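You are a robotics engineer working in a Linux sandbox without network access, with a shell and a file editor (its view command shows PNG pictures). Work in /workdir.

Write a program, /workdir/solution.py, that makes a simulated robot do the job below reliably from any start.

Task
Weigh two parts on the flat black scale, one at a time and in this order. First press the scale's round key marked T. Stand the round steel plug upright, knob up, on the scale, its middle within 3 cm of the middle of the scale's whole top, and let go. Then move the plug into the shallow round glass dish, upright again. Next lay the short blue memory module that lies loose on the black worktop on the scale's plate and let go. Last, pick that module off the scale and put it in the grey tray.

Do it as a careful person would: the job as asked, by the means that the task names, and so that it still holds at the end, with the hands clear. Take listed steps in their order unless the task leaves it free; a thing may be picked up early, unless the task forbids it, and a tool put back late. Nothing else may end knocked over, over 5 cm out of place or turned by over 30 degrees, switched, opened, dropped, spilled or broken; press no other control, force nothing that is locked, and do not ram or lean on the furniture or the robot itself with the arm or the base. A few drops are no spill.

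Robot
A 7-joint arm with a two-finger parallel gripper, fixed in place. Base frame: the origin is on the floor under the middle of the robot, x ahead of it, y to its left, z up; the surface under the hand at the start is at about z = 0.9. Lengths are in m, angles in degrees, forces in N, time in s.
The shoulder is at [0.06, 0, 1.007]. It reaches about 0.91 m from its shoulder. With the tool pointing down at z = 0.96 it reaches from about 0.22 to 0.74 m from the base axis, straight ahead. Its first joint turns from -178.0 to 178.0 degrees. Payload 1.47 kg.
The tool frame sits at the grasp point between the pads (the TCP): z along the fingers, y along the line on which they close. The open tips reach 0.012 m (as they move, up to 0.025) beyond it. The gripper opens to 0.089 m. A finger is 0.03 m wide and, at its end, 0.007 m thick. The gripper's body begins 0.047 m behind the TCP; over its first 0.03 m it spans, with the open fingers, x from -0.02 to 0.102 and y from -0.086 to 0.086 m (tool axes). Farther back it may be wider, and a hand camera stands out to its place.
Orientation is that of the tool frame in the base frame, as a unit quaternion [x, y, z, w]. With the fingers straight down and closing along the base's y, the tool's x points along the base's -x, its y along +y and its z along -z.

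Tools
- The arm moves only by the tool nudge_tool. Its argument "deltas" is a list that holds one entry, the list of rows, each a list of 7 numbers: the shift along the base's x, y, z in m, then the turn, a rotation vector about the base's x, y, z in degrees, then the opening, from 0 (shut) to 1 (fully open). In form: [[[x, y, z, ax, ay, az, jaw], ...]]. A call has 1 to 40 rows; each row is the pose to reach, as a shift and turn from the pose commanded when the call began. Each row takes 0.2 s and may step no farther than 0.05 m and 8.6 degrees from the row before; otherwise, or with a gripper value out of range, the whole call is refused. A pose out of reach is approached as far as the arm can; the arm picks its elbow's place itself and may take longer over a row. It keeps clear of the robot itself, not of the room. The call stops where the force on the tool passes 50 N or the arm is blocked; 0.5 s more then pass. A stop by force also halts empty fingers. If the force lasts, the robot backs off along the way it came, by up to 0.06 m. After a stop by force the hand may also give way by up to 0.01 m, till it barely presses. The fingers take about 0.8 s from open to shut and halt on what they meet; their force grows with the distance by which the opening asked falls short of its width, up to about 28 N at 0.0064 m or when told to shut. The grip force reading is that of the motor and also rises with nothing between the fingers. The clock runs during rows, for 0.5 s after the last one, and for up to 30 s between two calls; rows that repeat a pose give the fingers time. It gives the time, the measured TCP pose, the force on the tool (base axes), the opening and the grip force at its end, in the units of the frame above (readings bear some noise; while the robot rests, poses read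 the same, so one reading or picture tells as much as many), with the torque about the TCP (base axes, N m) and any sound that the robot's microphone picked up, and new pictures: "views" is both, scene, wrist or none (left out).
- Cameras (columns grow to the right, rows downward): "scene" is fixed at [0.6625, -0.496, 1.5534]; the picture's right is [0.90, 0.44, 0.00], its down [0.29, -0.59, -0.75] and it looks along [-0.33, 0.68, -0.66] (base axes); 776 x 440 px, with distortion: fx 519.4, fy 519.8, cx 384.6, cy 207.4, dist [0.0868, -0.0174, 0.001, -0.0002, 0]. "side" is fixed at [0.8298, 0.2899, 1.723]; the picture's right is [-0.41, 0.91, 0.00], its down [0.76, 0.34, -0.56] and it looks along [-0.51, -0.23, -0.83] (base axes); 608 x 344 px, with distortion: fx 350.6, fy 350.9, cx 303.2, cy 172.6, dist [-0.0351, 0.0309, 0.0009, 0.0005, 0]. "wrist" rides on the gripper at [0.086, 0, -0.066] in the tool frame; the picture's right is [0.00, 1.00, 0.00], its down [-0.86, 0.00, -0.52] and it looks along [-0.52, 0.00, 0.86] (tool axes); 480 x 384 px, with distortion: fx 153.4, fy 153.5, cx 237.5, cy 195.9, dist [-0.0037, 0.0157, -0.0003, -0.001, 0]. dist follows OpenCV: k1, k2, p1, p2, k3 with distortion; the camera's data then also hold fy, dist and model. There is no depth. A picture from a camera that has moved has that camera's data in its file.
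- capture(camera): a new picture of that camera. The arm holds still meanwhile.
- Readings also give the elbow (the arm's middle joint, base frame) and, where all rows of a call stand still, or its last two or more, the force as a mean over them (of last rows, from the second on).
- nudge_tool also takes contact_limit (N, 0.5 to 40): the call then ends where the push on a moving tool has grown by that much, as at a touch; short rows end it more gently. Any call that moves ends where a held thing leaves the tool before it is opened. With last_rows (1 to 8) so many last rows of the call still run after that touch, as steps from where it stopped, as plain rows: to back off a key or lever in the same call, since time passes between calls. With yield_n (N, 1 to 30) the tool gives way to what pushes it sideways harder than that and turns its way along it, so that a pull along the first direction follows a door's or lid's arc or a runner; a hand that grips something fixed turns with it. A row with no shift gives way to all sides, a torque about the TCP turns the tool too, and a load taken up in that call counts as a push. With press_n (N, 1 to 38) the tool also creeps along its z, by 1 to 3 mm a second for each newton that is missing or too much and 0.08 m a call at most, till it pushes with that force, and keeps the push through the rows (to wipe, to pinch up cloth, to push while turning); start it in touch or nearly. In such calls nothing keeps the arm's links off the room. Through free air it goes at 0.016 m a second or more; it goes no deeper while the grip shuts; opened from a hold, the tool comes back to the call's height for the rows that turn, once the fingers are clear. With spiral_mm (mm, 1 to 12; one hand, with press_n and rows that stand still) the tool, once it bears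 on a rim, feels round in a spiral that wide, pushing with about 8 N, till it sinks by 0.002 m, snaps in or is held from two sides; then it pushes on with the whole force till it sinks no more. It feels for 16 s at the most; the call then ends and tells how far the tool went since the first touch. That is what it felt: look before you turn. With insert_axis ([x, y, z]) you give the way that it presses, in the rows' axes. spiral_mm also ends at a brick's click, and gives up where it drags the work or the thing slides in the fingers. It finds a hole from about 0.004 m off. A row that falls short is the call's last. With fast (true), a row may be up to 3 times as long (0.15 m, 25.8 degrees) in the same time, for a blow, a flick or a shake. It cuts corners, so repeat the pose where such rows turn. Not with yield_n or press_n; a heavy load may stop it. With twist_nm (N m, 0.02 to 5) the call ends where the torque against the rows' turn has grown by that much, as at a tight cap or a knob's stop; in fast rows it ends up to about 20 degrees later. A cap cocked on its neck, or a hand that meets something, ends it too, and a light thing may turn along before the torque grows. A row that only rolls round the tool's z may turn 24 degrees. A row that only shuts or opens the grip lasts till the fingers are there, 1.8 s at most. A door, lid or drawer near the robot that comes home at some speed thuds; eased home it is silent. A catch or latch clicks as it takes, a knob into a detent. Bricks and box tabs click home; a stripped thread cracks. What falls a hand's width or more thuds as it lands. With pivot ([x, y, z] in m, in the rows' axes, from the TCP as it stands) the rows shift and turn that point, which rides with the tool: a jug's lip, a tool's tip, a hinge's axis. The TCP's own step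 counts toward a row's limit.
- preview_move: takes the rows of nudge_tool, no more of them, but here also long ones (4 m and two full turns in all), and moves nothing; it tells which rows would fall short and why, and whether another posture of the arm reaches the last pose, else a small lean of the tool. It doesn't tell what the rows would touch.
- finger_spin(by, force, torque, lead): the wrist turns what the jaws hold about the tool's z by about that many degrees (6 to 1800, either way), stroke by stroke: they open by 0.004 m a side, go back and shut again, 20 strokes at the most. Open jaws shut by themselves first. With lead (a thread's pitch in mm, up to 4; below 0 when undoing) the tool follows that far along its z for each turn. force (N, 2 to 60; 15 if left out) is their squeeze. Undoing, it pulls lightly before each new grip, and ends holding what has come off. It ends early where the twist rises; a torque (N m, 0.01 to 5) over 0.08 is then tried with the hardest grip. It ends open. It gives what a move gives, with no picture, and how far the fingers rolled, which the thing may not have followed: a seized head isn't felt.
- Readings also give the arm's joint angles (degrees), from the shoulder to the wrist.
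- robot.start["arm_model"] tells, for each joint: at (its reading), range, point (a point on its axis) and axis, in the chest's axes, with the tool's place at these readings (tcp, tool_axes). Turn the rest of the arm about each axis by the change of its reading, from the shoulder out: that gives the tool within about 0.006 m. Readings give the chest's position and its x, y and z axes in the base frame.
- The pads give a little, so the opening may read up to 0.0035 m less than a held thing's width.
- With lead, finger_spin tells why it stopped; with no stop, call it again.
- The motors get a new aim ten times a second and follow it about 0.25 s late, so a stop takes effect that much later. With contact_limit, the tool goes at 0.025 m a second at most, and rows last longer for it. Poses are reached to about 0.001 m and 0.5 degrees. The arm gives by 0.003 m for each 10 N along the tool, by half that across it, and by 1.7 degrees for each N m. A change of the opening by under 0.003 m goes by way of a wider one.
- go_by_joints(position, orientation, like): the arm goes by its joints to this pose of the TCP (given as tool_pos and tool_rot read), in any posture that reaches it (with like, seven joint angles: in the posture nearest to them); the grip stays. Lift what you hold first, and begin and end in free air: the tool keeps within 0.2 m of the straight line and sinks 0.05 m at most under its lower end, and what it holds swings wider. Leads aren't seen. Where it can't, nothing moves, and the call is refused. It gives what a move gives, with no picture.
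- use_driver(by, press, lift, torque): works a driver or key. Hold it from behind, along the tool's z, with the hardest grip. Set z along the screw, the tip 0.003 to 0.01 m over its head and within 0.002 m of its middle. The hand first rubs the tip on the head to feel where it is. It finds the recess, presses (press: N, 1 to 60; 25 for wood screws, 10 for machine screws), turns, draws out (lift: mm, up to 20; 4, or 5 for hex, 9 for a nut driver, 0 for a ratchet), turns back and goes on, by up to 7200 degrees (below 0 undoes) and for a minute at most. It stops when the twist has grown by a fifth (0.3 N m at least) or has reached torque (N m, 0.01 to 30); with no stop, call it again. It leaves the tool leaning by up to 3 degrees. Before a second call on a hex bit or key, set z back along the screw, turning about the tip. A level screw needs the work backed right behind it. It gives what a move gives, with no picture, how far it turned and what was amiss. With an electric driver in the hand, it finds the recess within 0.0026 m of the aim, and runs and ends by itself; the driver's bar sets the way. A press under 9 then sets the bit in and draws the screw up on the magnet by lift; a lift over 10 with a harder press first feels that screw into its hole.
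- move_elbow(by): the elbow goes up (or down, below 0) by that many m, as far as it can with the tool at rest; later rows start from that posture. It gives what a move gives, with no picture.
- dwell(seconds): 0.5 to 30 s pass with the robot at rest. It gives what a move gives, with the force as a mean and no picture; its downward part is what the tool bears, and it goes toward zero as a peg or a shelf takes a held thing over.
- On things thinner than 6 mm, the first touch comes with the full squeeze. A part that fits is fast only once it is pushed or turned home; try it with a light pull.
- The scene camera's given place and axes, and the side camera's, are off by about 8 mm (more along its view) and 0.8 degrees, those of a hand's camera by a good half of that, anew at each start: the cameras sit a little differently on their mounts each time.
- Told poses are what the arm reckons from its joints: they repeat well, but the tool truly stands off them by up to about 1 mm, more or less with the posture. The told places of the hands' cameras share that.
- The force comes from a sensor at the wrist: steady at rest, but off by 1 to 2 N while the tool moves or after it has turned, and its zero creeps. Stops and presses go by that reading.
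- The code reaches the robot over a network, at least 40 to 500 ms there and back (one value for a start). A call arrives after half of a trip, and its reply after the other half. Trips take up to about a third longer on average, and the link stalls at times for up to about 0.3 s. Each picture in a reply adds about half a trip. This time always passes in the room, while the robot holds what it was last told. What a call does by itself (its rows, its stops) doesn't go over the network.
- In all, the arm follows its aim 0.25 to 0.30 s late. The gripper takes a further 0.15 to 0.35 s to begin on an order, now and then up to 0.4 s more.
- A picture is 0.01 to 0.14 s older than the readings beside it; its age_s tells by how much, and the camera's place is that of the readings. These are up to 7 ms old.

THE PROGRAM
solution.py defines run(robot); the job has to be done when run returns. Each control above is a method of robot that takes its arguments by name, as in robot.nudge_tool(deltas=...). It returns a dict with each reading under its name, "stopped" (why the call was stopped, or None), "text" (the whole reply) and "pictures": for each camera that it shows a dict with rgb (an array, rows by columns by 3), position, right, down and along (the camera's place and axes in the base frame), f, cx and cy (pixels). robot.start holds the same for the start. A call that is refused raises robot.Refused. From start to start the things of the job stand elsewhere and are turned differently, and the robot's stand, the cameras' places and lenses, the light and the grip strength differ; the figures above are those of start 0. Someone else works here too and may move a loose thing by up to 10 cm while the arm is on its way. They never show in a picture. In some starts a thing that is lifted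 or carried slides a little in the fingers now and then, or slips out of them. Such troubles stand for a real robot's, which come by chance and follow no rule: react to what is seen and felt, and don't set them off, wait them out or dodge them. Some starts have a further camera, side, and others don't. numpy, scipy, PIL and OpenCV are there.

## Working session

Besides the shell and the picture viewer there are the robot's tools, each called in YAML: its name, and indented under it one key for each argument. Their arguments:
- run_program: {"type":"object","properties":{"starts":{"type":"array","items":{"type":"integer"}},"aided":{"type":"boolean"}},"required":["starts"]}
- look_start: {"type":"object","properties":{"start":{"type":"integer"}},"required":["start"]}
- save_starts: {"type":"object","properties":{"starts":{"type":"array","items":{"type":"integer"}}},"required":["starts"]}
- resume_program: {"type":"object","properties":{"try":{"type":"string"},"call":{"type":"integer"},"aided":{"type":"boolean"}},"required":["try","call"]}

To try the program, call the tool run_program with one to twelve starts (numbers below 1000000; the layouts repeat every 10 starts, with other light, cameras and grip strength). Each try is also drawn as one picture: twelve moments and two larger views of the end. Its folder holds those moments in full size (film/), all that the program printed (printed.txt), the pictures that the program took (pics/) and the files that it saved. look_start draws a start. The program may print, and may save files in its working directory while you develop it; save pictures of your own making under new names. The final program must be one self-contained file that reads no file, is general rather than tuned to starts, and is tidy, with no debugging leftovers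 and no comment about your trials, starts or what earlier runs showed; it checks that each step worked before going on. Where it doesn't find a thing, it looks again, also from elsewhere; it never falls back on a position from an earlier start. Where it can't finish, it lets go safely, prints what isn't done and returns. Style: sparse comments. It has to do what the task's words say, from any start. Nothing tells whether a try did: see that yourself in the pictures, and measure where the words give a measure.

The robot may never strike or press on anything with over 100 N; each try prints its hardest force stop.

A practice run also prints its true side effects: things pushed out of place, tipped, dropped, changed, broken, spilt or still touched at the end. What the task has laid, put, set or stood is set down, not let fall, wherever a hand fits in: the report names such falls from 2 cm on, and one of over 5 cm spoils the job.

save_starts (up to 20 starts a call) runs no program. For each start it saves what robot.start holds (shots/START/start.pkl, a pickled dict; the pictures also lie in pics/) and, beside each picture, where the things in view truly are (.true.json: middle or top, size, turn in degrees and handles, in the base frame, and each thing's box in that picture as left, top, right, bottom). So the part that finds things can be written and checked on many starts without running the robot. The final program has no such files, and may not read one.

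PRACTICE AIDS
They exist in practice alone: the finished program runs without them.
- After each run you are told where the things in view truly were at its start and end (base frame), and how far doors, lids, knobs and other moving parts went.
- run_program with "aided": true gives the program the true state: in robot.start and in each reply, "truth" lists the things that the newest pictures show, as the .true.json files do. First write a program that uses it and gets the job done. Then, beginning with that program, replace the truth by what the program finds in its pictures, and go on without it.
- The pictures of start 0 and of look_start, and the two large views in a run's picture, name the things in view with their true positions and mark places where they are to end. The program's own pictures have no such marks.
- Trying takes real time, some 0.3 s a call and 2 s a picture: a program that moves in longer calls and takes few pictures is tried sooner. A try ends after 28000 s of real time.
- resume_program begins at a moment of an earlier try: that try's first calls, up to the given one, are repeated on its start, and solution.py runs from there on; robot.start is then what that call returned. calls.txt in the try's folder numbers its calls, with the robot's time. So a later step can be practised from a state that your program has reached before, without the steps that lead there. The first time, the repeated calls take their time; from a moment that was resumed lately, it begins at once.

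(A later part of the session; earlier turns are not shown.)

```bash
cd /workdir; cat head.py arm.py cam.py
```

```text
"""Weighs the steel plug and the blue memory module on the bench scale and puts them away."""
from collections import namedtuple
from contextlib import suppress

import cv2
import numpy as np
from scipy.fft import fft2, ifft2, next_fast_len
from scipy.optimize import least_squares
from scipy.spatial.transform import Rotation

TABLE = 0.9
SHOULDER = np.array([0.06, 0, 1.007])
ARM_LENGTH = 0.644              # from the shoulder to the wrist, short of full stretch
WRIST_TO_TCP = (0.247, 0.076)   # along the tool, and outward across it
MAX_OPENING = 0.0889
FINGER_WIDTH = 0.03
FINGER_PROFILE = [(0, .008), (.015, .009), (.021, .015), (.05, .029)]   # height over the tip, thickness
CAMERA_PLACE = (0.0863, 0, -0.065)
CLEAR_HEIGHT = 1.0              # of the TCP, when the empty hand crosses the bench
CARRY_HEIGHT = 0.941            # of a held thing's underside: just over the tray's rim
ATTEMPTS = 15

SCALE_SIZE = (0.22, 0.17)
SCALE_HEIGHT = 0.018
DISPLAY_SIZE = (0.0245, 0.0606)
DISPLAY_TO_MIDDLE = 0.085
DISPLAY_TO_PLATE = 0.104
DISPLAY_TO_KEY = 0.055
KEY_HEIGHT = 0.021
PLUG_RADIUS = 0.034
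PLUG_DISC_HEIGHT = 0.0065
DISH_HEIGHT = 0.015
DISH_DEPTH = 0.011
MODULE_SIZE = (0.068, 0.030)
TRAY_SIZE = (0.19, 0.124)
TRAY_HEIGHT = 0.032
TRAY_FLOOR = 0.004


class Missed(Exception):
    """A step did not come off and may be tried again."""


class Slipped(Missed):
    pass


class FellShort(Missed):
    pass


class NotFound(Exception):
    pass


def check(condition, trouble):
    if not condition:
        raise Missed(trouble)


def at(p, z):
    return np.array([p[0], p[1], z], float)


def distance(p, q):
    return float(np.hypot(p[0] - q[0], p[1] - q[1]))


def heading(deg):
    return np.array([np.cos(np.radians(deg)), np.sin(np.radians(deg)), 0.0])


def azimuth(p):
    return np.degrees(np.arctan2(p[1] - SHOULDER[1], p[0] - SHOULDER[0]))


def turned(points, yaw):
    c, s = np.cos(np.radians(yaw)), np.sin(np.radians(yaw))
    return np.asarray(points) @ np.array([[c, s], [-s, c]])


# ---------------------------------------------------------------- the arm

def attitude(yaw, pitch=0.0, roll=0.0):
    """Fingers down, camera on the side opposite to heading(yaw); pitch raises the camera."""
    return Rotation.from_euler('ZYX', [yaw, 180 + pitch, roll], degrees=True)


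def pose_at(p, z, yaw, pitch=0.0, roll=0.0):
    return np.r_[at(p, z), yaw, pitch, roll]


def easy_yaw(p):
    """A yaw that trails the camera along the bench, away from the tall things at its back."""
    return azimuth(p) + 80


def lined_up(p, yaw):
    """The yaw along the same line that the last joint reaches at this place."""
    lowest = azimuth(p) + 15
    return lowest + (yaw - lowest) % 180


def tip_reach(width):
    """How far the fingertips stand out beyond the TCP at this opening."""
    return np.interp(width, [0, .018, .03, .04, .049, .062, .071, .089],
                     [.0256, .026, .0258, .0252, .0243, .022, .0196, .0135])


def reachable(pose, point=(0, 0, 0)):
    """The TCP's pose that puts a point of the tool at this pose, leaning outward if the arm is too short."""
    out = heading(azimuth(pose))
    cos, sin, _ = heading(pose[3] - azimuth(pose))
    for lean in np.arange(0, 25, .25):
        angles = pose[3:] + [0, -lean * cos, lean * sin]
        along = attitude(*angles).apply([0, 0, 1])
        across = out - (out @ along) * along
        tcp = pose[:3] - attitude(*angles).apply(point)
        wrist = tcp - WRIST_TO_TCP[0] * along - WRIST_TO_TCP[1] * across / np.linalg.norm(across)
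        if np.linalg.norm(wrist - SHOULDER) <= ARM_LENGTH:
            break
    return np.r_[tcp, angles]


def tips_at(p, z, yaw, width, pitch=0.0, roll=0.0):
    """The pose with the fingertips either side of a place; of a pitched hand, their low corners."""
    corner = .003 - FINGER_WIDTH / 2 if pitch else 0
    return reachable(pose_at(p, z, yaw, pitch, roll), (corner, 0, tip_reach(width)))


def clearance(pose, width, walls):
    """The least gap between the fingers in this pose and walls given as (centre, yaw, size, thickness, top)."""
    points = [(x * FINGER_WIDTH, side * (width / 2 + y), tip_reach(width) - up)
              for up in np.linspace(0, .04, 11) for y in (0, np.interp(up, *np.transpose(FINGER_PROFILE)))
              for x in np.linspace(-.5, .5, 5) for side in (1, -1)]
    points = pose[:3] + attitude(*pose[3:]).apply(points)
    gaps = []
    for centre, yaw, size, thickness, top in walls:
        outside = (np.abs(turned(points[:, :2] - centre[:2], -yaw)) - np.divide(size, 2)).max(1)
        gaps.append(np.maximum.reduce([outside, -outside - thickness, points[:, 2] - top + .004]).min())
    return min(gaps)


class Arm:
    """A pose is [x, y, z, yaw, pitch, roll]; yaw runs on unwrapped, as the last joint does."""

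    def __init__(self, robot):
        self.robot = robot
        self.reply = robot.start
        self.width = self.opening
        self.holding = False
        self.pose = self.measured(180 - self.reply['joint angles'][6] + azimuth(self.position))

    @property
    def opening(self):
        return self.reply['opening']

    @property
    def position(self):
        return np.array(self.reply['tool_pos'], float)

    @property
    def rotation(self):
        return Rotation.from_quat(self.reply['tool_rot'])

    def measured(self, yaw):
        turn, pitch, roll = (attitude(yaw).inv() * self.rotation).as_euler('ZYX', degrees=True)
        return np.r_[self.position, yaw - turn, pitch, roll]

    def tips(self):
        """Height of each fingertip's lowest edge, the one on the tool's +y side first."""
        w = self.opening
        corners = np.array([(x * FINGER_WIDTH, w / 2 + y, tip_reach(w)) for x in (-.5, .5) for y in (0, .007)])
        return self.position[2] + [self.rotation.apply(corners * [1, side, 1])[:, 2].min() for side in (1, -1)]

    def unwind(self, p):
        """Goes by the joints to a posture with the elbow up and the last joint mid-range."""
        yaw, az = easy_yaw(p), azimuth(p)
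        self.reply = self.robot.go_by_joints(position=p.tolist(), orientation=attitude(yaw).as_quat().tolist(),
                                             like=[float(az), -5, 0, 90, 0, 95, float(180 - yaw + az)])
        self.pose = self.measured(yaw)

    def follow(self, poses, width=None, picture=False, **options):
        """Runs through the poses; returns False if the robot stopped on the way."""
        if width is not None:
            self.width = width
        jaw = float(np.clip(self.width / MAX_OPENING, 0, 1))
        while poses:
            count = 1
            while count < min(40, len(poses)) and abs(poses[count][3] - self.pose[3]) < 160:
                count += 1
            part, poses = poses[:count], poses[count:]
            back = attitude(*self.pose[3:]).inv()
            rows = [[*(q[:3] - self.pose[:3]), *(attitude(*q[3:]) * back).as_rotvec(degrees=True), jaw]
                    for q in part]
            if picture and not poses:
                options['views'] = 'wrist'
            self.reply = self.robot.nudge_tool(deltas=[np.array(rows).tolist()], **options)
            stopped = self.reply['stopped']
            slipped = self.holding and ('left the' in (stopped or '') or self.opening < self.width + .002)
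            if slipped:
                self.reply = self.robot.dwell(seconds=1)
            reached = self.measured((self.pose[3] + part[-1][3]) / 2)
            short = np.any(np.abs(reached - part[-1]) > np.repeat([.004, 3], 3))
            self.pose = reached if stopped or short else part[-1].copy()
            if slipped:
                self.holding = False
                raise Slipped('it slipped out of the fingers')
            if stopped:
                return False
            if short:
                raise FellShort('the arm could not reach the place')
        return True

    def move(self, pose=None, step=.035, rest=0, **options):
        if pose is None:
            return self.follow([self.pose], **options)
        change = reachable(pose) - self.pose
        count = int(np.ceil(max(1, np.linalg.norm(change[:3]) / step, np.abs(change[3:]).sum() / 6.5)))
        poses = [reachable(self.pose + change * k / count) for k in range(1, count + 1)]
        return self.follow(poses + poses[-1:] * rest, **options)

    def shift(self, dz, **options):
        return self.move(self.pose + [0, 0, dz, 0, 0, 0], **options)

    def rise(self):
        if self.pose[2] < CLEAR_HEIGHT:
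            self.shift(CLEAR_HEIGHT - self.pose[2])

    def travel(self, pose, **options):
        """The empty hand crosses over high; a held thing stays low, so that it cannot fall far."""
        if not self.holding and distance(pose, self.pose) > .04:
            self.rise()
            if pose[2] < CLEAR_HEIGHT:
                check(self.move(np.r_[at(pose, CLEAR_HEIGHT), pose[3:]]), 'the way was blocked')
        check(self.move(pose, **options), 'the way was blocked')

    def touch(self, pose, force=2.5, step=.0006):
        """Creeps toward the pose; returns whether something was met."""
        return not self.move(pose, step=step, contact_limit=force)

    def lower(self, expected, lowest, force=2.5):
        """Goes straight down till something is met, creeping from a little above the expected TCP height."""
        def down_to(z):
            return np.r_[at(self.pose, z), self.pose[3:]]

        if self.pose[2] > expected + .009 and self.touch(down_to(expected + .008), force + 1.5, .003):
            return True
        return self.touch(down_to(lowest), force)

    def grasp(self, width):
        """Squeezes with full force, but does not sweep on if nothing is there."""
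        self.move(width=width - .012)
        check(width - .008 < self.opening < width + .004, 'the fingers did not close on it')
        self.holding = True

    def release(self, width):
        self.holding = False
        self.move(width=width)
        self.shift(.012, step=.004)
        self.rise()


# ---------------------------------------------------------------- pictures

def blur(image, sigma):
    return cv2.GaussianBlur(image, (0, 0), sigma)


def balanced(rgb):
    """Takes out the colour cast, judged by the greys, which are the coolest large part of the room."""
    soft = blur(rgb, 2)
    red, green, blue = soft[(soft.max(-1) < 240) & (soft.min(-1) > 15)].T
    if len(green) < 1000:
        return rgb
    return rgb / np.float32([np.percentile(red / green, 30), 1, np.percentile(blue / green, 70)])


class Picture:
    """One camera picture. `mount` is the camera's shift and turn from its told place, in its own axes."""

    def __init__(self, data, mount=None, opening=None):
        self.data = data
        self.rgb = balanced(np.asarray(data['rgb'], np.float32))
        self.place(np.zeros(6) if mount is None else mount)
        self.clear = np.ones(self.rgb.shape[:2], np.float32)
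        if opening is not None:
            self.hide_hand(opening)

    def place(self, mount):
        told = np.array([self.data[k] for k in ('right', 'down', 'along')], float)
        self.origin = np.asarray(self.data['position'], float) + mount[:3] @ told
        self.axes = Rotation.from_rotvec(mount[3:]).as_matrix().T @ told

    def lens(self, q):
        d = self.data
        depth = np.maximum(q[..., 2], 1e-3)
        x, y = q[..., 0] / depth, q[..., 1] / depth
        k1, k2, p1, p2, k3 = d.get('dist', np.zeros(5))
        r2 = np.minimum(x * x + y * y, 5.0)
        gain = 1 + r2 * (k1 + r2 * (k2 + r2 * k3))
        u = x * gain + 2 * p1 * x * y + p2 * (r2 + 2 * x * x)
        v = y * gain + 2 * p2 * x * y + p1 * (r2 + 2 * y * y)
        return np.stack([d['f'] * u + d['cx'], d.get('fy', d['f']) * v + d['cy']], -1)

    def project(self, points):
        return self.lens((np.asarray(points) - self.origin) @ self.axes.T)

    def hide_hand(self, opening):
        """Marks the pixels that the gripper's fingers and body cover."""
        tool_to_camera = np.array([[0, 1, 0], [-.856, 0, -.517], [-.517, 0, .856]])
        tip = tip_reach(opening)
        sections = [(-.003, .008), *FINGER_PROFILE, (tip + .05, .056)]
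        for side in (1, -1):
            rings = [[(x, side * (opening / 2 + y), tip - up) for x in (-.018, .018) for y in (-.004, thick + .004)]
                     for up, thick in sections]
            for a, b in zip(rings, rings[1:]):
                pixels = self.lens((np.array(a + b) - CAMERA_PLACE) @ tool_to_camera.T)
                cv2.fillConvexPoly(self.clear, cv2.convexHull(pixels.astype(np.int32)), 0)
        self.clear[int(self.data['cy'] + .6 * self.data['f']):] = 0

    def sample(self, points):
        """The colours at a 2-D array of points in the room, and whether each point is in view."""
        pixels = self.project(points).astype(np.float32)
        u, v = pixels[..., 0], pixels[..., 1]
        return (cv2.remap(self.rgb, u, v, cv2.INTER_CUBIC, borderMode=cv2.BORDER_REPLICATE),
                cv2.remap(self.clear, u, v, cv2.INTER_LINEAR) > .99)


def grid(centre, half, z, cell):
    """Points of a level square; columns run along x, rows along y."""
    steps = np.arange(-round(half / cell), round(half / cell) + 1) * cell
    x, y = np.meshgrid(centre[0] + steps, centre[1] + steps)
    return np.stack([x, y, np.full_like(x, z)], -1)


def box_outline(length, width, centre=(0, 0), corner=.003, spacing=.002):
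    """Rows of [x, y, outward normal] along the straight parts of a rectangle."""
    rows = []
    for axis, across, along in ((0, length, width), (1, width, length)):
        for side in (1, -1):
            for t in np.linspace(corner - along / 2, along / 2 - corner, int(along / spacing)):
                rows.append([side * across / 2, t, side, 0] if axis == 0 else [t, side * across / 2, 0, side])
    return np.array(rows) + [*centre, 0, 0]


def ring_outline(radius, centre=(0, 0), count=120):
    a = np.linspace(0, 2 * np.pi, count, endpoint=False)
    return np.c_[radius * np.cos(a) + centre[0], radius * np.sin(a) + centre[1], np.cos(a), np.sin(a)]
```

```bash
cd /workdir; cat job.py
```

```text
# ---------------------------------------------------------------- looking about

class Lookout:
    """Finds things roughly in a survey of the bench, and exactly with the wrist camera close up."""

    # radius, height and turn of the hand, and the azimuths at which it stops
    SURVEYS = [(.42, 1.11, 80, (70, 45, 20, -5)), (.40, 1.13, 40, (80, 55, 30, 5, -15)),
               (.38, 1.12, 125, (75, 50, 25, 0))]

    def __init__(self, robot, arm):
        self.robot = robot
        self.arm = arm
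        self.mount = np.zeros(6)
        self.surveys = 0
        self.fixed_views = []
        self.wrist_views = []
        self.last = {}

    def capture(self, camera):
        return self.robot.capture(camera=camera)['pictures'][camera]

    def snap(self, pose):
        try:
            self.arm.travel(pose, rest=1, picture=True)
        except FellShort:
            pass
        data = (self.arm.reply.get('pictures') or {}).get('wrist') or self.capture('wrist')
        return Picture(data, self.mount, self.arm.opening)

    def survey(self):
        radius, height, turn, azimuths = self.SURVEYS[self.surveys % len(self.SURVEYS)]
        self.surveys += 1
        self.arm.rise()
        self.arm.move(np.r_[at(self.arm.pose, height), self.arm.pose[3:]], width=0)
        self.wrist_views = []
        for az in azimuths:
            self.wrist_views.append(self.snap(pose_at(SHOULDER + radius * heading(az), height, az + turn)))
            if az == azimuths[0]:
                self.fixed_views = [Picture(self.capture(camera)) for camera in ('scene', 'side')
                                    if camera in self.robot.start['pictures']]

    def look(self, shape, place, height, turn=80, offset=.03):
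        """Looks at a place, and once more from closer by if the thing stands aside; None if it is not seen."""
        for _ in range(3):
            yaw = azimuth(place) + turn
            found = find(self.snap(pose_at(place + offset * heading(yaw), height, yaw)), shape, place, .12)
            centred = distance(found.place, place) < .025
            if centred and found.score >= shape.good:
                self.last[shape.name] = found.place
                return found
            if centred or found.score < .75 * shape.good:
                break
            place = found.place
        return None

    def guesses(self, shape):
        if shape.name in self.last:
            yield self.last[shape.name]
        elif self.wrist_views:
            yield from search(self.wrist_views + self.fixed_views, shape)[:1]
        for _ in self.SURVEYS:
            self.survey()
            yield from search(self.wrist_views + self.fixed_views, shape)

    def locate(self, shape):
        for place in self.guesses(shape):
            for turn in (80, 35):
                found = self.look(shape, place, shape.view, turn)
                if found:
                    return found
        raise NotFound(f'the {shape.name} was not found')

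    def calibrate(self, scale):
        views = [find(scale.picture, DISPLAY, scale.place, .01)]
        for turn, height, offset in ((110, .99, .07), (200, 1.04, .06), (110, 1.08, 0), (155, 1.02, .04)):
            yaw = azimuth(scale.place) + turn
            picture = self.snap(pose_at(scale.place + offset * heading(yaw), height, yaw))
            views.append(find(picture, DISPLAY, scale.place, .025))
        views = [view for view in views if view.score >= DISPLAY.good]
        check(len(views) >= 3, "the scale's display was not seen clearly")
        mount, error = fit_mount(views)
        check(error < .6, 'the views of the display did not agree')
        self.mount = mount
        for picture in self.wrist_views:
            picture.place(mount)


# ---------------------------------------------------------------- the job

# width: of the thing between the fingers; jaws: the opening to go round it;
# turn: of the hand from the thing's long axis; shift: of the fingers from its middle
Grip = namedtuple('Grip', 'shape width jaws pitch turn shift', defaults=(0, 0, 0))
# hang: from the TCP down to the thing's underside; origin: the pose in which it was gripped
Load = namedtuple('Load', 'grip hang origin')

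BY_KNOB = Grip(PLUG, .020, .044)
BY_SIDES = [Grip(MODULE, MODULE_SIZE[1], .038, shift=shift) for shift in (0, .014, -.014, .026, -.026)]
# pitched, so that only the corners of the tips go down, between low things beside the module
BY_ENDS = [Grip(MODULE, MODULE_SIZE[0], .077, 20, turn, shift) for shift in (0, .007, -.007) for turn in (90, -90)]
BY_CORNERS = [Grip(MODULE, width, width + .009, 0, turn)
              for width, turn in ((.068, 90), (.0727, 78), (.0727, 102), (.0743, 66), (.0743, 114))]


def on_scale(scale, from_display):
    return scale.place + from_display * heading(scale.yaw)


def in_tray(module, tray):
    return bool(inside(module.place, tray.place, tray.yaw, np.subtract(TRAY_SIZE, .036)))


class Job:
    def __init__(self, robot):
        self.robot = robot
        self.arm = Arm(robot)
        self.eyes = Lookout(robot, self.arm)
        self.load = None
        self.scale = None
        self.tray = None
        self.failed_grips = []

    def get_ready(self):
        if not self.eyes.surveys:
            try:
                self.arm.unwind(at(SHOULDER + .4 * heading(25), 1.18))
            except self.robot.Refused:
                pass
        self.eyes.last.clear()
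        self.eyes.calibrate(self.eyes.locate(SCALE._replace(good=.36)))    # the camera is still a little off

    def tare(self):
        arm = self.arm
        scale = self.eyes.locate(SCALE)
        key = scale.place + DISPLAY_TO_KEY * heading(scale.yaw - 90)
        pose = tips_at(key, TABLE + KEY_HEIGHT, easy_yaw(key), 0)
        arm.travel(pose + [0, 0, .025, 0, 0, 0], width=0)
        arm.lower(pose[2], pose[2] - .009, force=6)
        heard = arm.reply['text']
        arm.rise()
        check('click' in heard + arm.reply['text'], 'the key did not click')

    def weigh_plug(self):
        self.scale = self.eyes.locate(SCALE)
        self.pick_plug()
        self.put_on_scale(DISPLAY_TO_MIDDLE)
        self.confirm_on_scale(PLUG, DISPLAY_TO_MIDDLE)

    def store_plug(self):
        dish = self.eyes.locate(DISH)
        self.pick_plug()
        height, turn = self.arm.pose[2], lined_up(dish.place, self.scale.yaw + 90) - azimuth(dish.place)
        dish = (self.eyes.look(DISH, dish.place, height, turn, .06)
                or self.eyes.look(DISH, dish.place, height, turn + 20, .07))
        check(dish, 'the dish was no longer there')
        self.seat_plug(dish)
        place = self.arm.position
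        self.let_go()
        check(distance(self.eyes.locate(PLUG).place, place) < .012, 'the plug did not stay in the dish')

    def weigh_module(self):
        self.scale, self.tray = self.eyes.locate(SCALE), self.eyes.locate(TRAY)
        self.pick_module(self.eyes.locate(MODULE))
        self.put_on_scale(DISPLAY_TO_PLATE)
        self.confirm_on_scale(MODULE, DISPLAY_TO_PLATE)

    def store_module(self):
        self.tray = self.eyes.locate(TRAY)
        module = self.eyes.locate(MODULE)
        if in_tray(module, self.tray):
            return
        self.pick_module(module)
        if self.load.grip not in BY_SIDES or distance(module.place, on_scale(self.scale, DISPLAY_TO_PLATE)) > .06:
            self.put_on_scale(DISPLAY_TO_PLATE)
            raise Missed('the module had to be laid flat again for a good grip')
        arm, tray = self.arm, self.tray
        end_first = lined_up(tray.place, self.scale.yaw + 90)    # so it cannot drop between scale and tray
        for place in (arm.position, tray.place):
            arm.travel(pose_at(place, arm.pose[2], end_first))
        crosswise = lined_up(tray.place, tray.yaw + 90) - azimuth(tray.place)
        tray = self.eyes.look(TRAY._replace(good=.36), tray.place, arm.pose[2], crosswise, .035)
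        check(tray, 'the tray was no longer there')
        place = free_end(tray)
        self.set_down(place, lined_up(place, tray.yaw), TABLE + TRAY_FLOOR)
        check(in_tray(self.eyes.locate(MODULE), self.eyes.locate(TRAY)), 'the module is not in the tray')

    def put_on_scale(self, from_display):
        place = on_scale(self.scale, from_display)
        self.set_down(place, easy_yaw(place), TABLE + SCALE_HEIGHT)

    def confirm_on_scale(self, shape, from_display):
        self.robot.dwell(seconds=2)
        thing = self.eyes.locate(shape)
        self.scale = self.eyes.locate(SCALE)
        check(distance(thing.place, on_scale(self.scale, from_display)) < .02,
              f'the {shape.name} is not in its place on the scale')

    def pick_plug(self):
        """Rests the fingertips on the plug's disc, either side of the knob, and grips from just above it."""
        arm = self.arm
        plug = self.eyes.locate(PLUG)
        arm.move(width=BY_KNOB.jaws)
        plug = self.eyes.look(PLUG, plug.place, plug.place[2] + .08, offset=.02)
        check(plug, 'the plug was not seen from close up')
        pose = tips_at(plug.place, plug.place[2] + PLUG_DISC_HEIGHT, arm.pose[3], BY_KNOB.jaws)
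        arm.travel(pose + [0, 0, .035, 0, 0, 0])
        met = arm.lower(pose[2], TABLE + tip_reach(BY_KNOB.jaws) - .002)
        check(met and arm.position[2] < pose[2] + .01, 'the fingers did not get down beside the knob')
        underside = arm.tips().min() - PLUG_DISC_HEIGHT
        arm.shift(.0025)
        self.take_hold(BY_KNOB, underside)
        self.lift()

    def pick_module(self, module):
        module = self.from_above(module)
        grip, place, yaw = self.choose_grip(module)
        try:
            self.take_hold(grip, self.straddle(grip, place, yaw))
        except Missed:
            self.failed_grips.append(grip)
            if grip not in BY_SIDES:
                self.arm.release(grip.jaws)
                self.draw_forward(self.from_above(module))
            raise
        self.failed_grips.clear()
        self.lift()

    def from_above(self, module):
        """Looks again from straight above, where a raised or leaning module does not seem shifted."""
        self.arm.move(width=BY_SIDES[0].jaws)
        any_height = MODULE._replace(bases=TABLE + np.array([.002, .01, .018, .026]))
        return self.eyes.look(any_height, module.place, TABLE + .085, 100, CAMERA_PLACE[0]) or module

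    def draw_forward(self, module):
        """Slides a hemmed-in module a little toward the bench's front, with the fingertips on its back."""
        arm = self.arm
        yaw = lined_up(module.place, self.scale.yaw + 90)
        arm.travel(tips_at(module.place, CARRY_HEIGHT + .005, yaw, 0), width=0)
        height = tips_at(module.place, module.place[2], yaw, 0)[2]
        if arm.lower(height, height - .006) and arm.tips().max() < TABLE + .006:
            arm.shift(-.002)
            arm.touch(arm.pose - np.r_[.03 * heading(self.scale.yaw), 0, 0, 0], 6, .002)

    def choose_grip(self, module):
        """The grip, its place and its yaw that leave the fingers most room and have not failed yet."""
        walls = [(on_scale(self.scale, DISPLAY_TO_MIDDLE), self.scale.yaw, SCALE_SIZE, np.inf, TABLE + SCALE_HEIGHT),
                 (self.tray.place, self.tray.yaw, TRAY_SIZE, .01, TABLE + TRAY_HEIGHT)]
        az = azimuth(module.place)
        options = []
        for k, grip in enumerate(BY_SIDES + BY_ENDS + BY_CORNERS):
            yaw = az + (lined_up(module.place, module.yaw) + grip.turn - az) % 360
            if abs(yaw - az - 180) < 170:
                place = module.place + grip.shift * heading(yaw)
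                room = clearance(tips_at(place, place[2], yaw, grip.jaws, grip.pitch), grip.jaws, walls)
                doubt = sum(.004 * (abs(failed.width - grip.width) < .01) + .01 * (failed == grip)
                            for failed in self.failed_grips)
                options.append((min(room, .003) - doubt - .0001 * k, grip, place, yaw))
        return max(options, key=lambda option: option[0])[1:]

    def straddle(self, grip, place, yaw):
        """Feels the ground under each finger, so that both come down beside the thin board's edges."""
        arm = self.arm
        tilt = np.degrees(.0066 / grip.jaws)
        deepest = max(TABLE - .006, place[2] - .012)

        def feel(above, expected, roll):
            check(arm.move(tips_at(place, expected + above, yaw, grip.jaws, grip.pitch, roll), width=grip.jaws),
                  'the way was blocked')
            height = arm.pose[2] - above
            arm.lower(height, height + deepest - expected)
            return arm.tips()

        first = feel(max(.02, CARRY_HEIGHT + .005 - place[2]), place[2] + .003, tilt)
        arm.shift(.008)
        second = feel(.012, first.min(), -tilt)
        arm.shift(.008)
        ground = np.minimum(first, second)
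        step = ground[1] - ground[0]
        roll = np.degrees(.8 * step / grip.jaws) if abs(step) < .006 else 0
        tips = feel(.007, max(ground.max(), second.min()), roll)
        check(tips.max() < place[2] + .006, 'there was no room for the fingers beside the module')
        if grip not in BY_SIDES:
            arm.shift(.0015)    # wide fingers stretch out as they shut
        return tips.mean()

    def take_hold(self, grip, underside):
        self.arm.grasp(grip.width)
        self.load = Load(grip, self.arm.position[2] - underside, self.arm.pose.copy())

    def lift(self):
        arm = self.arm
        arm.shift(.009, step=.003)
        arm.move(pose_at(arm.pose, CARRY_HEIGHT + self.load.hang, arm.pose[3], self.load.grip.pitch))

    def set_down(self, place, yaw, surface):
        arm, grip = self.arm, self.load.grip
        height = surface + self.load.hang
        arm.travel(pose_at(place + grip.shift * heading(yaw), arm.pose[2], yaw, grip.pitch))
        met = arm.lower(height, height - .008)
        check(met and arm.position[2] < height + .011, f'the {grip.shape.name} found no level place')
        self.let_go()

    def let_go(self):
        grip, self.load = self.load.grip, None
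        self.eyes.last[grip.shape.name] = self.arm.position
        if self.arm.holding and grip in BY_SIDES:
            self.arm.shift(.001)    # opening fingers that touch the ground would drag it
        self.arm.release(grip.jaws)

    def seat_plug(self, dish):
        """The plug barely fits: it goes in tilted, draws the dish along by its low edge and is then levelled."""
        arm = self.arm
        yaw, rim = arm.pose[3], TABLE + DISH_HEIGHT
        arm.travel(pose_at(dish.place + .012 * heading(yaw), arm.pose[2], yaw))
        met = arm.lower(rim + self.load.hang, rim + self.load.hang - .007)
        hang = arm.position[2] - rim
        check(met and hang < self.load.hang + .012, "the dish's rim was not felt")

        def edge_at(ahead, depth, tilt):
            edge = at(dish.place, rim - depth) + ahead * heading(yaw)
            return np.r_[edge - attitude(yaw, tilt).apply([-PLUG_RADIUS, 0, hang]), yaw, tilt, 0]

        arm.shift(.007)
        arm.move(edge_at(.028, -.007, 15))
        arm.touch(edge_at(.028, .005, 15), 3, .001)
        ahead = .038
        for _ in range(3):
            arm.move(edge_at(ahead, .005, 15), step=.0015)
            arm.follow([edge_at(ahead + .005 * k, .005, 15 * (1 - k)) for k in np.linspace(0, 1, 21)],
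                       contact_limit=2.5)
            ahead += .005
            met = arm.touch(edge_at(ahead - .0005, DISH_HEIGHT + .003, 0), step=.0008)
            depth = rim + hang - arm.position[2]
            if depth > DISH_DEPTH - .003:
                check(met and depth < DISH_DEPTH + .0028, 'the plug came down beside the dish')
                return
        raise Missed("the plug caught on the dish's rim")

    def clear_hand(self):
        """Puts back what is still held, or notes where it fell, and lifts the hand."""
        arm, load = self.arm, self.load
        if load and arm.holding:
            with suppress(Missed, self.robot.Refused):
                height = max(arm.pose[2], CARRY_HEIGHT + load.hang)
                arm.move(np.r_[at(arm.pose, height), arm.pose[3:]])
                arm.move(np.r_[at(load.origin, height), load.origin[3:]])
                arm.lower(load.origin[2], TABLE + load.hang - .004)
        with suppress(Missed, self.robot.Refused):
            if load:
                self.let_go()
            else:
                arm.release(max(arm.width, min(arm.opening + .008, MAX_OPENING)))

    def attempt(self, step):
        """Repeats a step till it has worked; returns what went wrong last if it never does."""
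        trouble = None
        for _ in range(ATTEMPTS):
            try:
                step()
                return None
            except NotFound as error:
                self.clear_hand()
                return str(error)
            except (Missed, self.robot.Refused) as error:
                trouble = str(error)
                self.clear_hand()
        return trouble


def run(robot):
    job = Job(robot)
    steps = [('find the scale', job.get_ready),
             ('press the T key', job.tare),
             ('stand the plug on the scale', job.weigh_plug),
             ('put the plug in the dish', job.store_plug),
             ('lay the module on the scale', job.weigh_module),
             ('put the module in the tray', job.store_module)]
    for k, (name, step) in enumerate(steps):
        trouble = job.attempt(step)
        if trouble:
            print(f'Stopped because {trouble}. Not done: ' + '; '.join(name for name, _ in steps[k:]) + '.')
            break
    else:
        print('All steps are done.')
```

```bash
cd /workdir; cat vision.py; cat dev_args.py dev_drop.py dev_log.py; cat ev.sh lg.sh pk.py build.sh
```

```text
# ---------------------------------------------------------------- finding things

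def ramp(value, low, high):
    return np.clip((value - low) / (high - low), 0, 1)


def band_mean(image, seen, inner, outer, cell):
    """At each place, the mean of the image over the ring between two radii."""
    r = np.hypot(*grid((0, 0), outer, 0, cell)[..., :2].T)
    kernel = ((r >= inner) & (r <= outer)).astype(np.float32)
    weight = seen.astype(np.float32)
    return cv2.filter2D(image * weight, -1, kernel) / (cv2.filter2D(weight, -1, kernel) + .02 * kernel.sum())


def brightness(rgb):
    return np.log(np.maximum(rgb.mean(-1), 0) + 12)


def yellowness(rgb):
    return (rgb[..., :2].mean(-1) - rgb[..., 2]) / (np.maximum(rgb.mean(-1), 0) + 15)


def blueness(rgb):
    return (rgb[..., 2] - rgb[..., :2].max(-1)) / (np.maximum(rgb.mean(-1), 0) + 25)


def edge_field(rgb, seen, sharpness):
    """Edge direction as a complex number of doubled angle; its size is near 1 on any clean edge or line."""
    grey = rgb.mean(-1)
    layers = np.dstack([grey, 1.5 * (rgb[..., 2] - grey), 1.5 * (rgb[..., 0] - rgb[..., 1])]) / np.sqrt(
        np.maximum(blur(grey, 3 * sharpness), 0) + 20)[..., None]
    layers = blur(layers, .7 * sharpness)
    gx, gy = cv2.Sobel(layers, -1, 1, 0), cv2.Sobel(layers, -1, 0, 1)
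    seen = cv2.erode(seen.astype(np.uint8), np.ones((3, 3), np.uint8), iterations=int(sharpness + 1))
    parts = np.dstack([(gx * gx - gy * gy).sum(-1), 2 * (gx * gy).sum(-1), (gx * gx + gy * gy).sum(-1)])
    real, imag, energy = cv2.split(blur(parts * seen[..., None], .8 * sharpness))
    noise = np.percentile(energy[seen > 0], 25) if seen.any() else 1.0
    return 1.4 * (real + 1j * imag) / (energy + blur(energy, 3 * sharpness) + 2 * noise + 1e-4)


def scale_colours(rgb, seen, cell):
    light = brightness(rgb)
    return ramp(band_mean(light, seen, 0, .012, cell) - band_mean(light, seen, .034, .044, cell), 0, .3)


def plug_colours(rgb, seen, cell):
    inside = band_mean(yellowness(rgb), seen, .012, .03, cell)
    around = band_mean(yellowness(rgb), seen, .04, .05, cell)
    shine = band_mean(brightness(rgb), seen, .012, .03, cell) - band_mean(brightness(rgb), seen, .04, .05, cell)
    return .4 + .6 * np.maximum(ramp(around - inside, .01, .07), ramp(shine, .1, .4))


def dish_colours(rgb, seen, cell):
    inside = band_mean(yellowness(rgb), seen, 0, .028, cell)
    around = band_mean(yellowness(rgb), seen, .041, .05, cell)
    shade = band_mean(brightness(rgb), seen, 0, .028, cell) - band_mean(brightness(rgb), seen, .041, .05, cell)
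    return 1 - .5 * np.maximum(ramp(around - inside, .08, .16), ramp(np.abs(shade), .4, .8))


def tray_colours(rgb, seen, cell):
    return ramp(band_mean(brightness(rgb), seen, 0, .05, cell), np.log(40), np.log(70))


def module_colours(rgb, seen, cell):
    blue = np.clip(blueness(rgb) - .04, 0, .12)
    inside = band_mean(blue, seen, 0, .028, cell)
    return ramp(inside - band_mean(blue, seen, .038, .05, cell), .003, .018) * (1 - .6 * ramp(inside, .065, .09))


# parts: (height over what it stands on, outline); turn: the angle after which it looks the same;
# bases: the heights that it may stand on; good: the least score that counts; view: the TCP's height for a look
Shape = namedtuple('Shape', 'name parts turn colours bases cell good view')
Found = namedtuple('Found', 'place yaw score picture')

DISPLAY_OUTLINE = box_outline(*DISPLAY_SIZE, spacing=.0015)
SCALE_OUTLINE = np.r_[DISPLAY_OUTLINE, box_outline(*SCALE_SIZE, (DISPLAY_TO_MIDDLE, 0), .02, .005)]
TRAY_OUTLINE = np.concatenate([box_outline(*np.subtract(TRAY_SIZE, rim), corner=.012, spacing=.004)
                               for rim in (0, .009)])
MODULE_OUTLINE = np.concatenate([
    box_outline(*MODULE_SIZE, spacing=.0015), [[x, -.0118, 0, 1] for x in np.linspace(-.03, .03, 24)],
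    *(box_outline(.0105, .0085, (x, y), .002, .003) for x in (-.0245, .0245) for y in (-.0042, .0068))])

SCALE = Shape('scale', [(SCALE_HEIGHT, SCALE_OUTLINE)], 360, scale_colours,
              bases=[TABLE], cell=.002, good=.48, view=1.04)
DISPLAY = SCALE._replace(name='display', parts=[(SCALE_HEIGHT, DISPLAY_OUTLINE)], turn=180, cell=.001)
PLUG = Shape('plug', [(.002, ring_outline(PLUG_RADIUS)), (.006, ring_outline(.0275, count=50))], 0, plug_colours,
             bases=[TABLE, TABLE + TRAY_FLOOR, TABLE + SCALE_HEIGHT], cell=.001, good=.5, view=1.02)
DISH = Shape('dish', [(DISH_HEIGHT, ring_outline(.037))], 0, dish_colours,
             bases=[TABLE], cell=.001, good=.43, view=1.0)
TRAY = Shape('tray', [(TRAY_HEIGHT, TRAY_OUTLINE)], 180, tray_colours,
             bases=[TABLE], cell=.002, good=.48, view=1.04)
MODULE = Shape('module', [(.002, MODULE_OUTLINE)], 360, module_colours,
               bases=[TABLE + .003, TABLE + SCALE_HEIGHT], cell=.001, good=.28, view=1.02)


def score_map(picture, shape, centre, half, base, cell, yaws):
    """How well the shape fits at each place of a level grid, and at which yaw."""
    layers = []
    for height, outline in shape.parts:
        points = grid(centre, half, base + height, cell)
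        rgb, seen = picture.sample(points)
        if not layers:
            colours = shape.colours(rgb, seen, cell)
            size = next_fast_len(len(rgb) + int(np.abs(outline[:, :2]).max() * 1.2 / cell))
        pixel = (picture.origin[2] - base) / picture.data['f']
        field = edge_field(rgb, seen, max(.8, .7 * pixel / cell))
        layers.append((fft2(field.astype(np.complex64), (size, size)), outline))
    count = sum(len(outline) for _, outline in layers)
    best = np.full(seen.shape, -1.0, np.float32)
    best_yaw = np.zeros(seen.shape, np.float32)
    for yaw in yaws:
        total = 0
        for spectrum, outline in layers:
            cells = np.rint(-turned(outline[:, :2], yaw) / cell).astype(int) % size
            kernel = np.zeros((size, size), np.complex64)
            np.add.at(kernel, (cells[:, 1], cells[:, 0]), (turned(outline[:, 2:], yaw) @ [1, -1j]) ** 2)
            total = total + spectrum * fft2(kernel)
        score = ifft2(total).real[:len(best), :len(best)] / count
        best_yaw[score > best] = yaw
        best = np.maximum(best, score)
    return best * colours, best_yaw


def all_yaws(shape, cell):
    extent = np.abs(shape.parts[0][1][:, :2]).max()
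    return np.arange(0, shape.turn, np.degrees(2 * cell / extent)) if shape.turn else [0.0]


def peak(picture, shape, centre, half, base, cell, yaws):
    margin = np.abs(shape.parts[0][1][:, :2]).max() * 1.2 + .012
    score, yaw = score_map(picture, shape, centre, half + margin, base, cell, yaws)
    points = grid(centre, half + margin, base, cell)
    score[np.linalg.norm(points[..., :2] - centre[:2], axis=-1) > half] = -1
    k = np.unravel_index(score.argmax(), score.shape)
    return Found(points[k], float(yaw[k]), float(score[k]), picture)


def find(picture, shape, near, within):
    """The best fit of the shape near a place."""
    cell = shape.cell
    rough = max((peak(picture, shape, near, within, base, cell, all_yaws(shape, cell)) for base in shape.bases),
                key=lambda found: found.score)
    yaws = rough.yaw + np.linspace(-3, 3, 9) if shape.turn else [0.0]
    return peak(picture, shape, rough.place, 3 * cell, rough.place[2], cell / 2, yaws)


def search(pictures, shape):
    """Places within reach where several of the pictures agree on the shape, the likeliest first."""
    centre, half, cell = (.38, .15), .5, max(.002, 1.5 * shape.cell)
    points = grid(centre, half, TABLE, cell)
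    slack = cv2.getStructuringElement(cv2.MORPH_ELLIPSE, (2 * round(.016 / cell) + 1,) * 2)
    votes = np.zeros(points.shape[:2], np.float32)
    for base in shape.bases:
        scores = [score_map(picture, shape, centre, half, base, cell, all_yaws(shape, cell))[0]
                  for picture in pictures]
        votes = np.maximum(votes, sum(np.maximum(cv2.dilate(score, slack) / shape.good - .6, 0) for score in scores))
    radius = np.linalg.norm(points[..., :2] - SHOULDER[:2], axis=-1)
    votes = blur(votes, .006 / cell) * (radius > .18) * (radius < .78)
    least = max(.5, .6 * votes.max())
    places = []
    while len(places) < 3 and votes.max() > least:
        places.append(points[np.unravel_index(votes.argmax(), votes.shape)])
        votes[np.linalg.norm(points[..., :2] - places[-1][:2], axis=-1) < .1] = 0
    return places


def display_edges(picture, points, normals, span):
    """The pixels where the bright display ends along each normal, their normals, and which are trustworthy."""
    rgb, seen = picture.sample(points[:, None] + np.linspace(-span, span, 41)[:, None] * normals[:, None])
    fall = -np.gradient(cv2.GaussianBlur(rgb[..., 1], (0, 0), 1.5, sigmaY=.01), axis=1)
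    k = np.clip(fall.argmax(1), 1, 39)
    before, top, after = (fall[np.arange(len(k)), k + d] for d in (-1, 0, 1))
    k = k + np.clip(.5 * (before - after) / np.minimum(before - 2 * top + after, -1e-6), -1, 1)
    edge = points + (k / 20 - 1)[:, None] * span * normals
    pixels = picture.project(edge)
    along = picture.project(edge + .001 * np.cross([0, 0, 1], normals)) - pixels
    across = along[:, ::-1] * [1, -1] / np.linalg.norm(along, axis=1, keepdims=True)
    return pixels, across, seen.all(1) & (top > .3 * np.median(top))


def fit_mount(views):
    """The wrist camera's true mount, from several views of the scale's display, and the misfit in pixels."""
    def outline(x, y, yaw, size=DISPLAY_SIZE):
        points = turned(DISPLAY_OUTLINE[:, :2] * size / DISPLAY_SIZE, yaw) + [x, y]
        return (np.insert(points, 2, TABLE + SCALE_HEIGHT, axis=1),
                np.insert(turned(DISPLAY_OUTLINE[:, 2:], yaw), 2, 0, axis=1))

    def misfit(q):
        points = outline(*q[6:9], q[9:])[0]
        errors = []
        for view, (pixels, across, usable) in zip(views, edges):
            view.picture.place(q[:6])
            errors.append(((view.picture.project(points) - pixels) * across).sum(1)[usable])
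        return np.concatenate(errors)

    first = views[0].yaw
    edges = [display_edges(view.picture, *outline(*view.place[:2], first + (view.yaw - first + 90) % 180 - 90), .004)
             for view in views]
    q = np.r_[np.zeros(6), views[0].place[:2], first, DISPLAY_SIZE]
    for _ in range(3):
        q = least_squares(lambda q: np.r_[misfit(q), q[:3] / .013, q[3:6] / .027], q, loss='soft_l1', f_scale=.3,
                          x_scale=np.r_[[.001] * 8, 1, .001, .001]).x
        error = float(np.median(np.abs(misfit(q))))
        edges = [display_edges(view.picture, *outline(*q[6:9], q[9:]), .003) for view in views]
    return q[:6], error


def free_end(tray):
    """The place for the module: that half of the tray's floor which shows the least colour."""
    ends = [tray.place + side * .042 * heading(tray.yaw) for side in (1, -1)]

    def clutter(end):
        rgb, seen = tray.picture.sample(grid(end, .032, TABLE + TRAY_FLOOR, .001))
        rgb = blur(rgb, 1)
        return np.mean(np.where(seen, np.ptp(rgb, axis=-1) > .2 * (rgb.mean(-1) + 20), .05))

    return min(ends, key=clutter)


def inside(points, centre, yaw, size):
    return np.all(np.abs(turned(points[..., :2] - centre[:2], -yaw)) < np.divide(size, 2), axis=-1)

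SEED=2
PLAN=[('get_ready',0,0),('weigh_module',1,(.35,.55)),('store_module',1,(.3,.75)),('weigh_module',1,(.3,.7))]

# ---- dev: forced drops
_D=dict(left=0,rng=None)
_travel=Arm.travel
def _t(self,pose,**o):
    if self.holding and _D['left'] and distance(pose,self.pose)>.08:
        g=_D['rng']; _D['left']-=1
        q=self.pose+(pose-self.pose)*g.uniform(*_D['span'])
        q[:2]+=g.normal(0,.010,2); q[3]+=g.normal(0,15); q[5]+=g.normal(0,4)
        q[3]=np.clip(q[3],azimuth(q)+15,azimuth(q)+250)
        self.move(q); w=self.opening; self.holding=False
        self.move(width=w+.012); self.move(width=w-.012)
        _log('DROP',q.round(3)); raise Slipped('dropped')
    return _travel(self,pose,**o)
Arm.travel=_t
def run(robot):
    job=Job(robot); _R[0]=job
    _D['rng']=np.random.default_rng(int(abs(robot.start['pictures']['scene']['position'][0])*1e6)+SEED)
    for st,n,span in PLAN:
        _D.update(left=n,span=span)
        e=job.attempt(getattr(job,st))
        if e: print(st,e); _log('FAIL',st,e); break


# ---- dev logging
_LOG=open('log.txt','w'); _R=[None]; _T={}; _N=[0]
def _log(*a):
    r=_R[0]; print(f"[{r.arm.reply['time_s']:.0f}]" if r else '',*a,file=_LOG,flush=True)
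_NAMES={'plug':'plug','dish':'glass dish','module':'laptop memory module','tray':'laptop tray','scale':'bench scale pan','display':'bench scale pan'}
_find=find
def find(picture,shape,near,within):
    f=_find(picture,shape,near,within); e=''
    for t in _R[0].arm.reply.get('truth',[]):
        if t['name']==_NAMES[shape.name] and not (shape.name=='module' and t['size'][2]<.0025):
            c=np.array(t.get('centre',t.get('top')))
            if shape.name in('scale','display'): c=c-.104*heading(45)
            e=f"err {1000*distance(c,f.place):.1f}"+(f" z{c[2]:.3f} t{t.get('tilt')}" if shape.name in('module','plug') else '')
    _log('  find',shape.name,f.place.round(3),f'y{f.yaw:.0f} s{f.score:.2f} d{1000*distance(near,f.place):.0f}',e); return f
_search=search
def search(p,shape):
    r=_search(p,shape); _log('  search',shape.name,[q[:2].round(3).tolist() for q in r]); return r
_fit=fit_mount
def fit_mount(v):
    m,e=_fit(v); _log('  mount',m.round(5).tolist(),round(e,2)); return m,e
_check=check
def check(c,t):
    if not c: _log('MISS',t,_R[0].arm.reply['stopped'],_R[0].arm.position,_R[0].arm.opening)
    _check(c,t)
_follow=Arm.follow
def _f(self,poses,*a,**k):
    try: ok=_follow(self,poses,*a,**k)
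    except Slipped: _log('SLIP',self.position,self.opening); print('SLIP',self.position); raise
    if not ok: _log('    stop',self.reply['stopped'][:28],self.pose.round(4).tolist(),'tips',self.tips().round(4))
    return ok
Arm.follow=_f
_grasp=Arm.grasp
def _g(self,*a):
    try: _grasp(self,*a)
    finally: _log('    grasp',self.opening)
Arm.grasp=_g
_att=Job.attempt
def _a(self,step):
    _R[0]=self; _log('STEP',step.__name__); return _att(self,step)
Job.attempt=_a
_cg=Job.choose_grip
def _c(self,m):
    g,p,y=_cg(self,m); _log('  GRIP','ends' if g.turn else 'sides',g.turn,g.shift,round(y)); return g,p,y
Job.choose_grip=_c
np.set_printoptions(suppress=True,linewidth=200)

_df=Job.draw_forward
def _d(self,m):
    _log('  DRAG',m.place.round(3)); return _df(self,m)
Job.draw_forward=_d
#!/bin/bash
# ev.sh RUN [starts]: one line per pick
cd /workdir; python - "$@" <<'PY'
import sys,re,glob
pre=sys.argv[1]; only=sys.argv[2:]
for f in sorted(glob.glob(f'runs/{pre}_start*/log.txt')):
    s=f.split('start')[1].split('/')[0]
    if only and s not in only: continue
    out=[]; last=''
    for l in open(f):
        m=re.search(r'find module \[(.*?)\] y(-?\d+) s(-?[\d.]+) d\d+ ?(.*)',l)
        if m: last=f"b{float(m[1].split()[2]):.3f} s{m[3]} {m[4]}"
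        if 'GRIP' in l: out.append(f"\n  {l.split()[0]} {last} {' '.join(l.split()[2:])}")
        if 'MISS' in l: out.append(' X:'+' '.join(l.split()[2:6]))
        if 'DROP' in l: out.append(' drop')
        if 'DRAG' in l: out.append(' drag')
        if 'SLIP' in l: out.append(' SLIP')
        if 'FAIL' in l: out.append(' FAIL')
    print(s,''.join(out))
PY
#!/bin/bash
# lg.sh RUN : compact stats of the dev logs of a run
cd /workdir; python - "$@" <<'PY'
import sys,re,glob,collections
for pre in sys.argv[1:]:
  for f in sorted(glob.glob(f'runs/{pre}_start*/log.txt')):
    S=collections.defaultdict(list); E=collections.defaultdict(list); ev=[]; step=''
    for l in open(f):
        m=re.search(r'find (\w+).* s(-?[\d.]+) d(\d+) ?(?:err ([\d.]+))?',l)
        if m:
            S[m[1]].append(float(m[2]))
            if m[4] and step!='get_ready': E[m[1]].append(float(m[4]))
            if int(m[3])>25: ev.append(f'{step}:{m[1]} aside {m[3]} s{m[2]}')
        if 'STEP' in l: step=l.split()[-1]
        if re.search('MISS|SLIP|DROP|FAIL',l): ev.append(step+':'+l.strip()[:70])
        if 'mount' in l: ev.append('cal'+l.split()[-1])
    print(f.split('/')[1],' '.join(f"{k[:4]} {min(v):.2f}"+(f"/{max(E[k]):.0f}mm" if E[k] else '') for k,v in S.items()),ev)
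PY
import sys,re,glob,cv2,numpy as np,os
from tools import *
# pk.py out run:time ... -> the wrist picture taken last before that robot time
def pic(run,t):
    calls=[(int(l.split()[0]),float(l.split()[1])) for l in open(f'runs/{run}/calls.txt') if l[0].isdigit()]
    ps=sorted(glob.glob(f'runs/{run}/pics/*_wrist.png')); T={}
    import json
    lines=[l for l in open(f'runs/{run}/log.txt') if ' find ' in l]
    return ps,lines
ims=[];L=[]
for a in sys.argv[2:]:
    run,t=a.split(':'); t=float(t)
    ps,lines=pic(run,t)
    # pictures and 'find' lines run in step from the end
    k=sum(1 for l in lines if float(l[1:l.index(']')])>t)
    p=ps[-1-k]
    ims.append(cv2.resize(cv2.imread(p)[20:230,120:360,::-1],None,fx=1.75,fy=1.75,interpolation=cv2.INTER_CUBIC)); L.append(a+' '+os.path.basename(p)[:3])
sheet(ims,3,sys.argv[1],L)
#!/bin/bash
# build.sh        -> final solution.py ; build.sh dev [more patches] -> with logging
cd /workdir; cat head.py arm.py cam.py vision.py job.py > solution.py
if [ "$1" = dev ]; then shift; cat dev_log.py "$@" >> solution.py; fi
python -m pyflakes solution.py 2>/dev/null; python -c "import ast;ast.parse(open('solution.py').read())"; wc -l solution.py
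```

```bash
cd /workdir; ./ev.sh 018 0 10 3 14; ls runs/018_start0 runs/018_start0/film; wc -l runs/018_start*/log.txt
```

```text
0 
  [57] b0.902 s0.55 err 0.7 z0.905 t2 sides 0 0 116 drop
  [107] b0.902 s0.64 err 1.4 z0.904 t173 sides 0 0 127
  [166] b0.918 s0.67 err 1.3 z0.920 t180 sides 0 0 78 drop
  [210] b0.918 s0.36 err 16.8 z0.919 t149 sides 0 -0.014 144
  [266] b0.902 s0.58 err 1.5 z0.902 t180 sides 0 0 78 X:there was no room
  [300] b0.902 s0.58 err 0.8 z0.902 t180 ends 90 0 168 X:there was no room drag
  [368] b0.902 s0.60  sides 0 0.014 77
  [442] b0.902 s0.56 err 2.0 z0.906 t180 sides 0 0 147 drop
  [491] b0.902 s0.60 err 1.6 z0.902 t180 sides 0 0 95
10 
  [53] b0.902 s0.52 err 0.7 z0.905 t2 sides 0 0 116 drop
  [100] b0.910 s0.52 err 0.4 z0.911 t17 sides 0 0 84
  [165] b0.918 s0.67 err 0.9 z0.920 t0 sides 0 0 78 SLIP
  [208] b0.918 s0.68 err 0.4 z0.920 t0 sides 0 0 122 drop
  [252] b0.918 s0.64 err 0.8 z0.920 t0 sides 0 0 117
  [304] b0.918 s0.65 err 0.4 z0.920 t0 sides 0 0 78
  [370] b0.902 s0.53 err 0.8 z0.906 t0 sides 0 0 146 drop
  [416] b0.902 s0.33 err 3.1 z0.920 t33 sides 0 0.014 107 X:the module found no
  [467] b0.902 s0.30 err 4.3 z0.919 t31 sides 0 0 115
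  [519] b0.902 s0.57 err 0.3 z0.902 t0 sides 0 0 148
14 
  [52] b0.902 s0.53 err 1.1 z0.905 t2 sides 0 0 116 drop
  [96] b0.902 s0.54 err 0.8 z0.902 t0 ends 66 0 161
  [143] b0.902 s0.57 err 1.4 z0.902 t0 sides 0 -0.014 104
  [197] b0.918 s0.65 err 0.2 z0.920 t0 sides 0 0 74 drop
  [250] b0.902 s0.58 err 0.7 z0.906 t0 sides 0 0 156 X:there was no room
  [286] b0.902 s0.57 err 0.7 z0.906 t0 ends 90 0 246 drop
  [347] b0.902 s0.56 err 1.4 z0.906 t0 sides 0 0.026 95
3 
  [57] b0.902 s0.50 err 2.2 z0.905 t2 sides 0 0 116 drop
  [108] b0.910 s0.54 err 3.7 z0.913 t19 sides 0 0 120
  [170] b0.918 s0.61 err 1.1 z0.920 t0 sides 0 0 84 drop
  [215] b0.910 s0.45 err 1.9 z0.918 t29 sides 0 0 138
  [262] b0.902 s0.57 err 2.0 z0.902 t0 sides 0 0.014 136 SLIP
  [313] b0.918 s0.62 err 1.9 z0.920 t0 sides 0 0 86 SLIP
  [371] b0.910 s0.57 err 1.4 z0.907 t2 sides 0 0 131 drop
  [422] b0.902 s0.58 err 2.0 z0.902 t0 sides 0 0 123
runs/018_start0:
calls.txt
film
film.png
log.txt
pics
printed.txt
solution.py

runs/018_start0/film:
00_0s.png
01_22s.png
02_52s.png
03_85s.png
04_110s.png
05_143s.png
06_181s.png
07_225s.png
08_279s.png
09_365s.png
10_454s.png
11_537s.png
  107 runs/018_start0/log.txt
  119 runs/018_start10/log.txt
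   90 runs/018_start14/log.txt
  104 runs/018_start15/log.txt
   94 runs/018_start3/log.txt
   82 runs/018_start4/log.txt
   78 runs/018_start5/log.txt
   95 runs/018_start9/log.txt
  769 total
```

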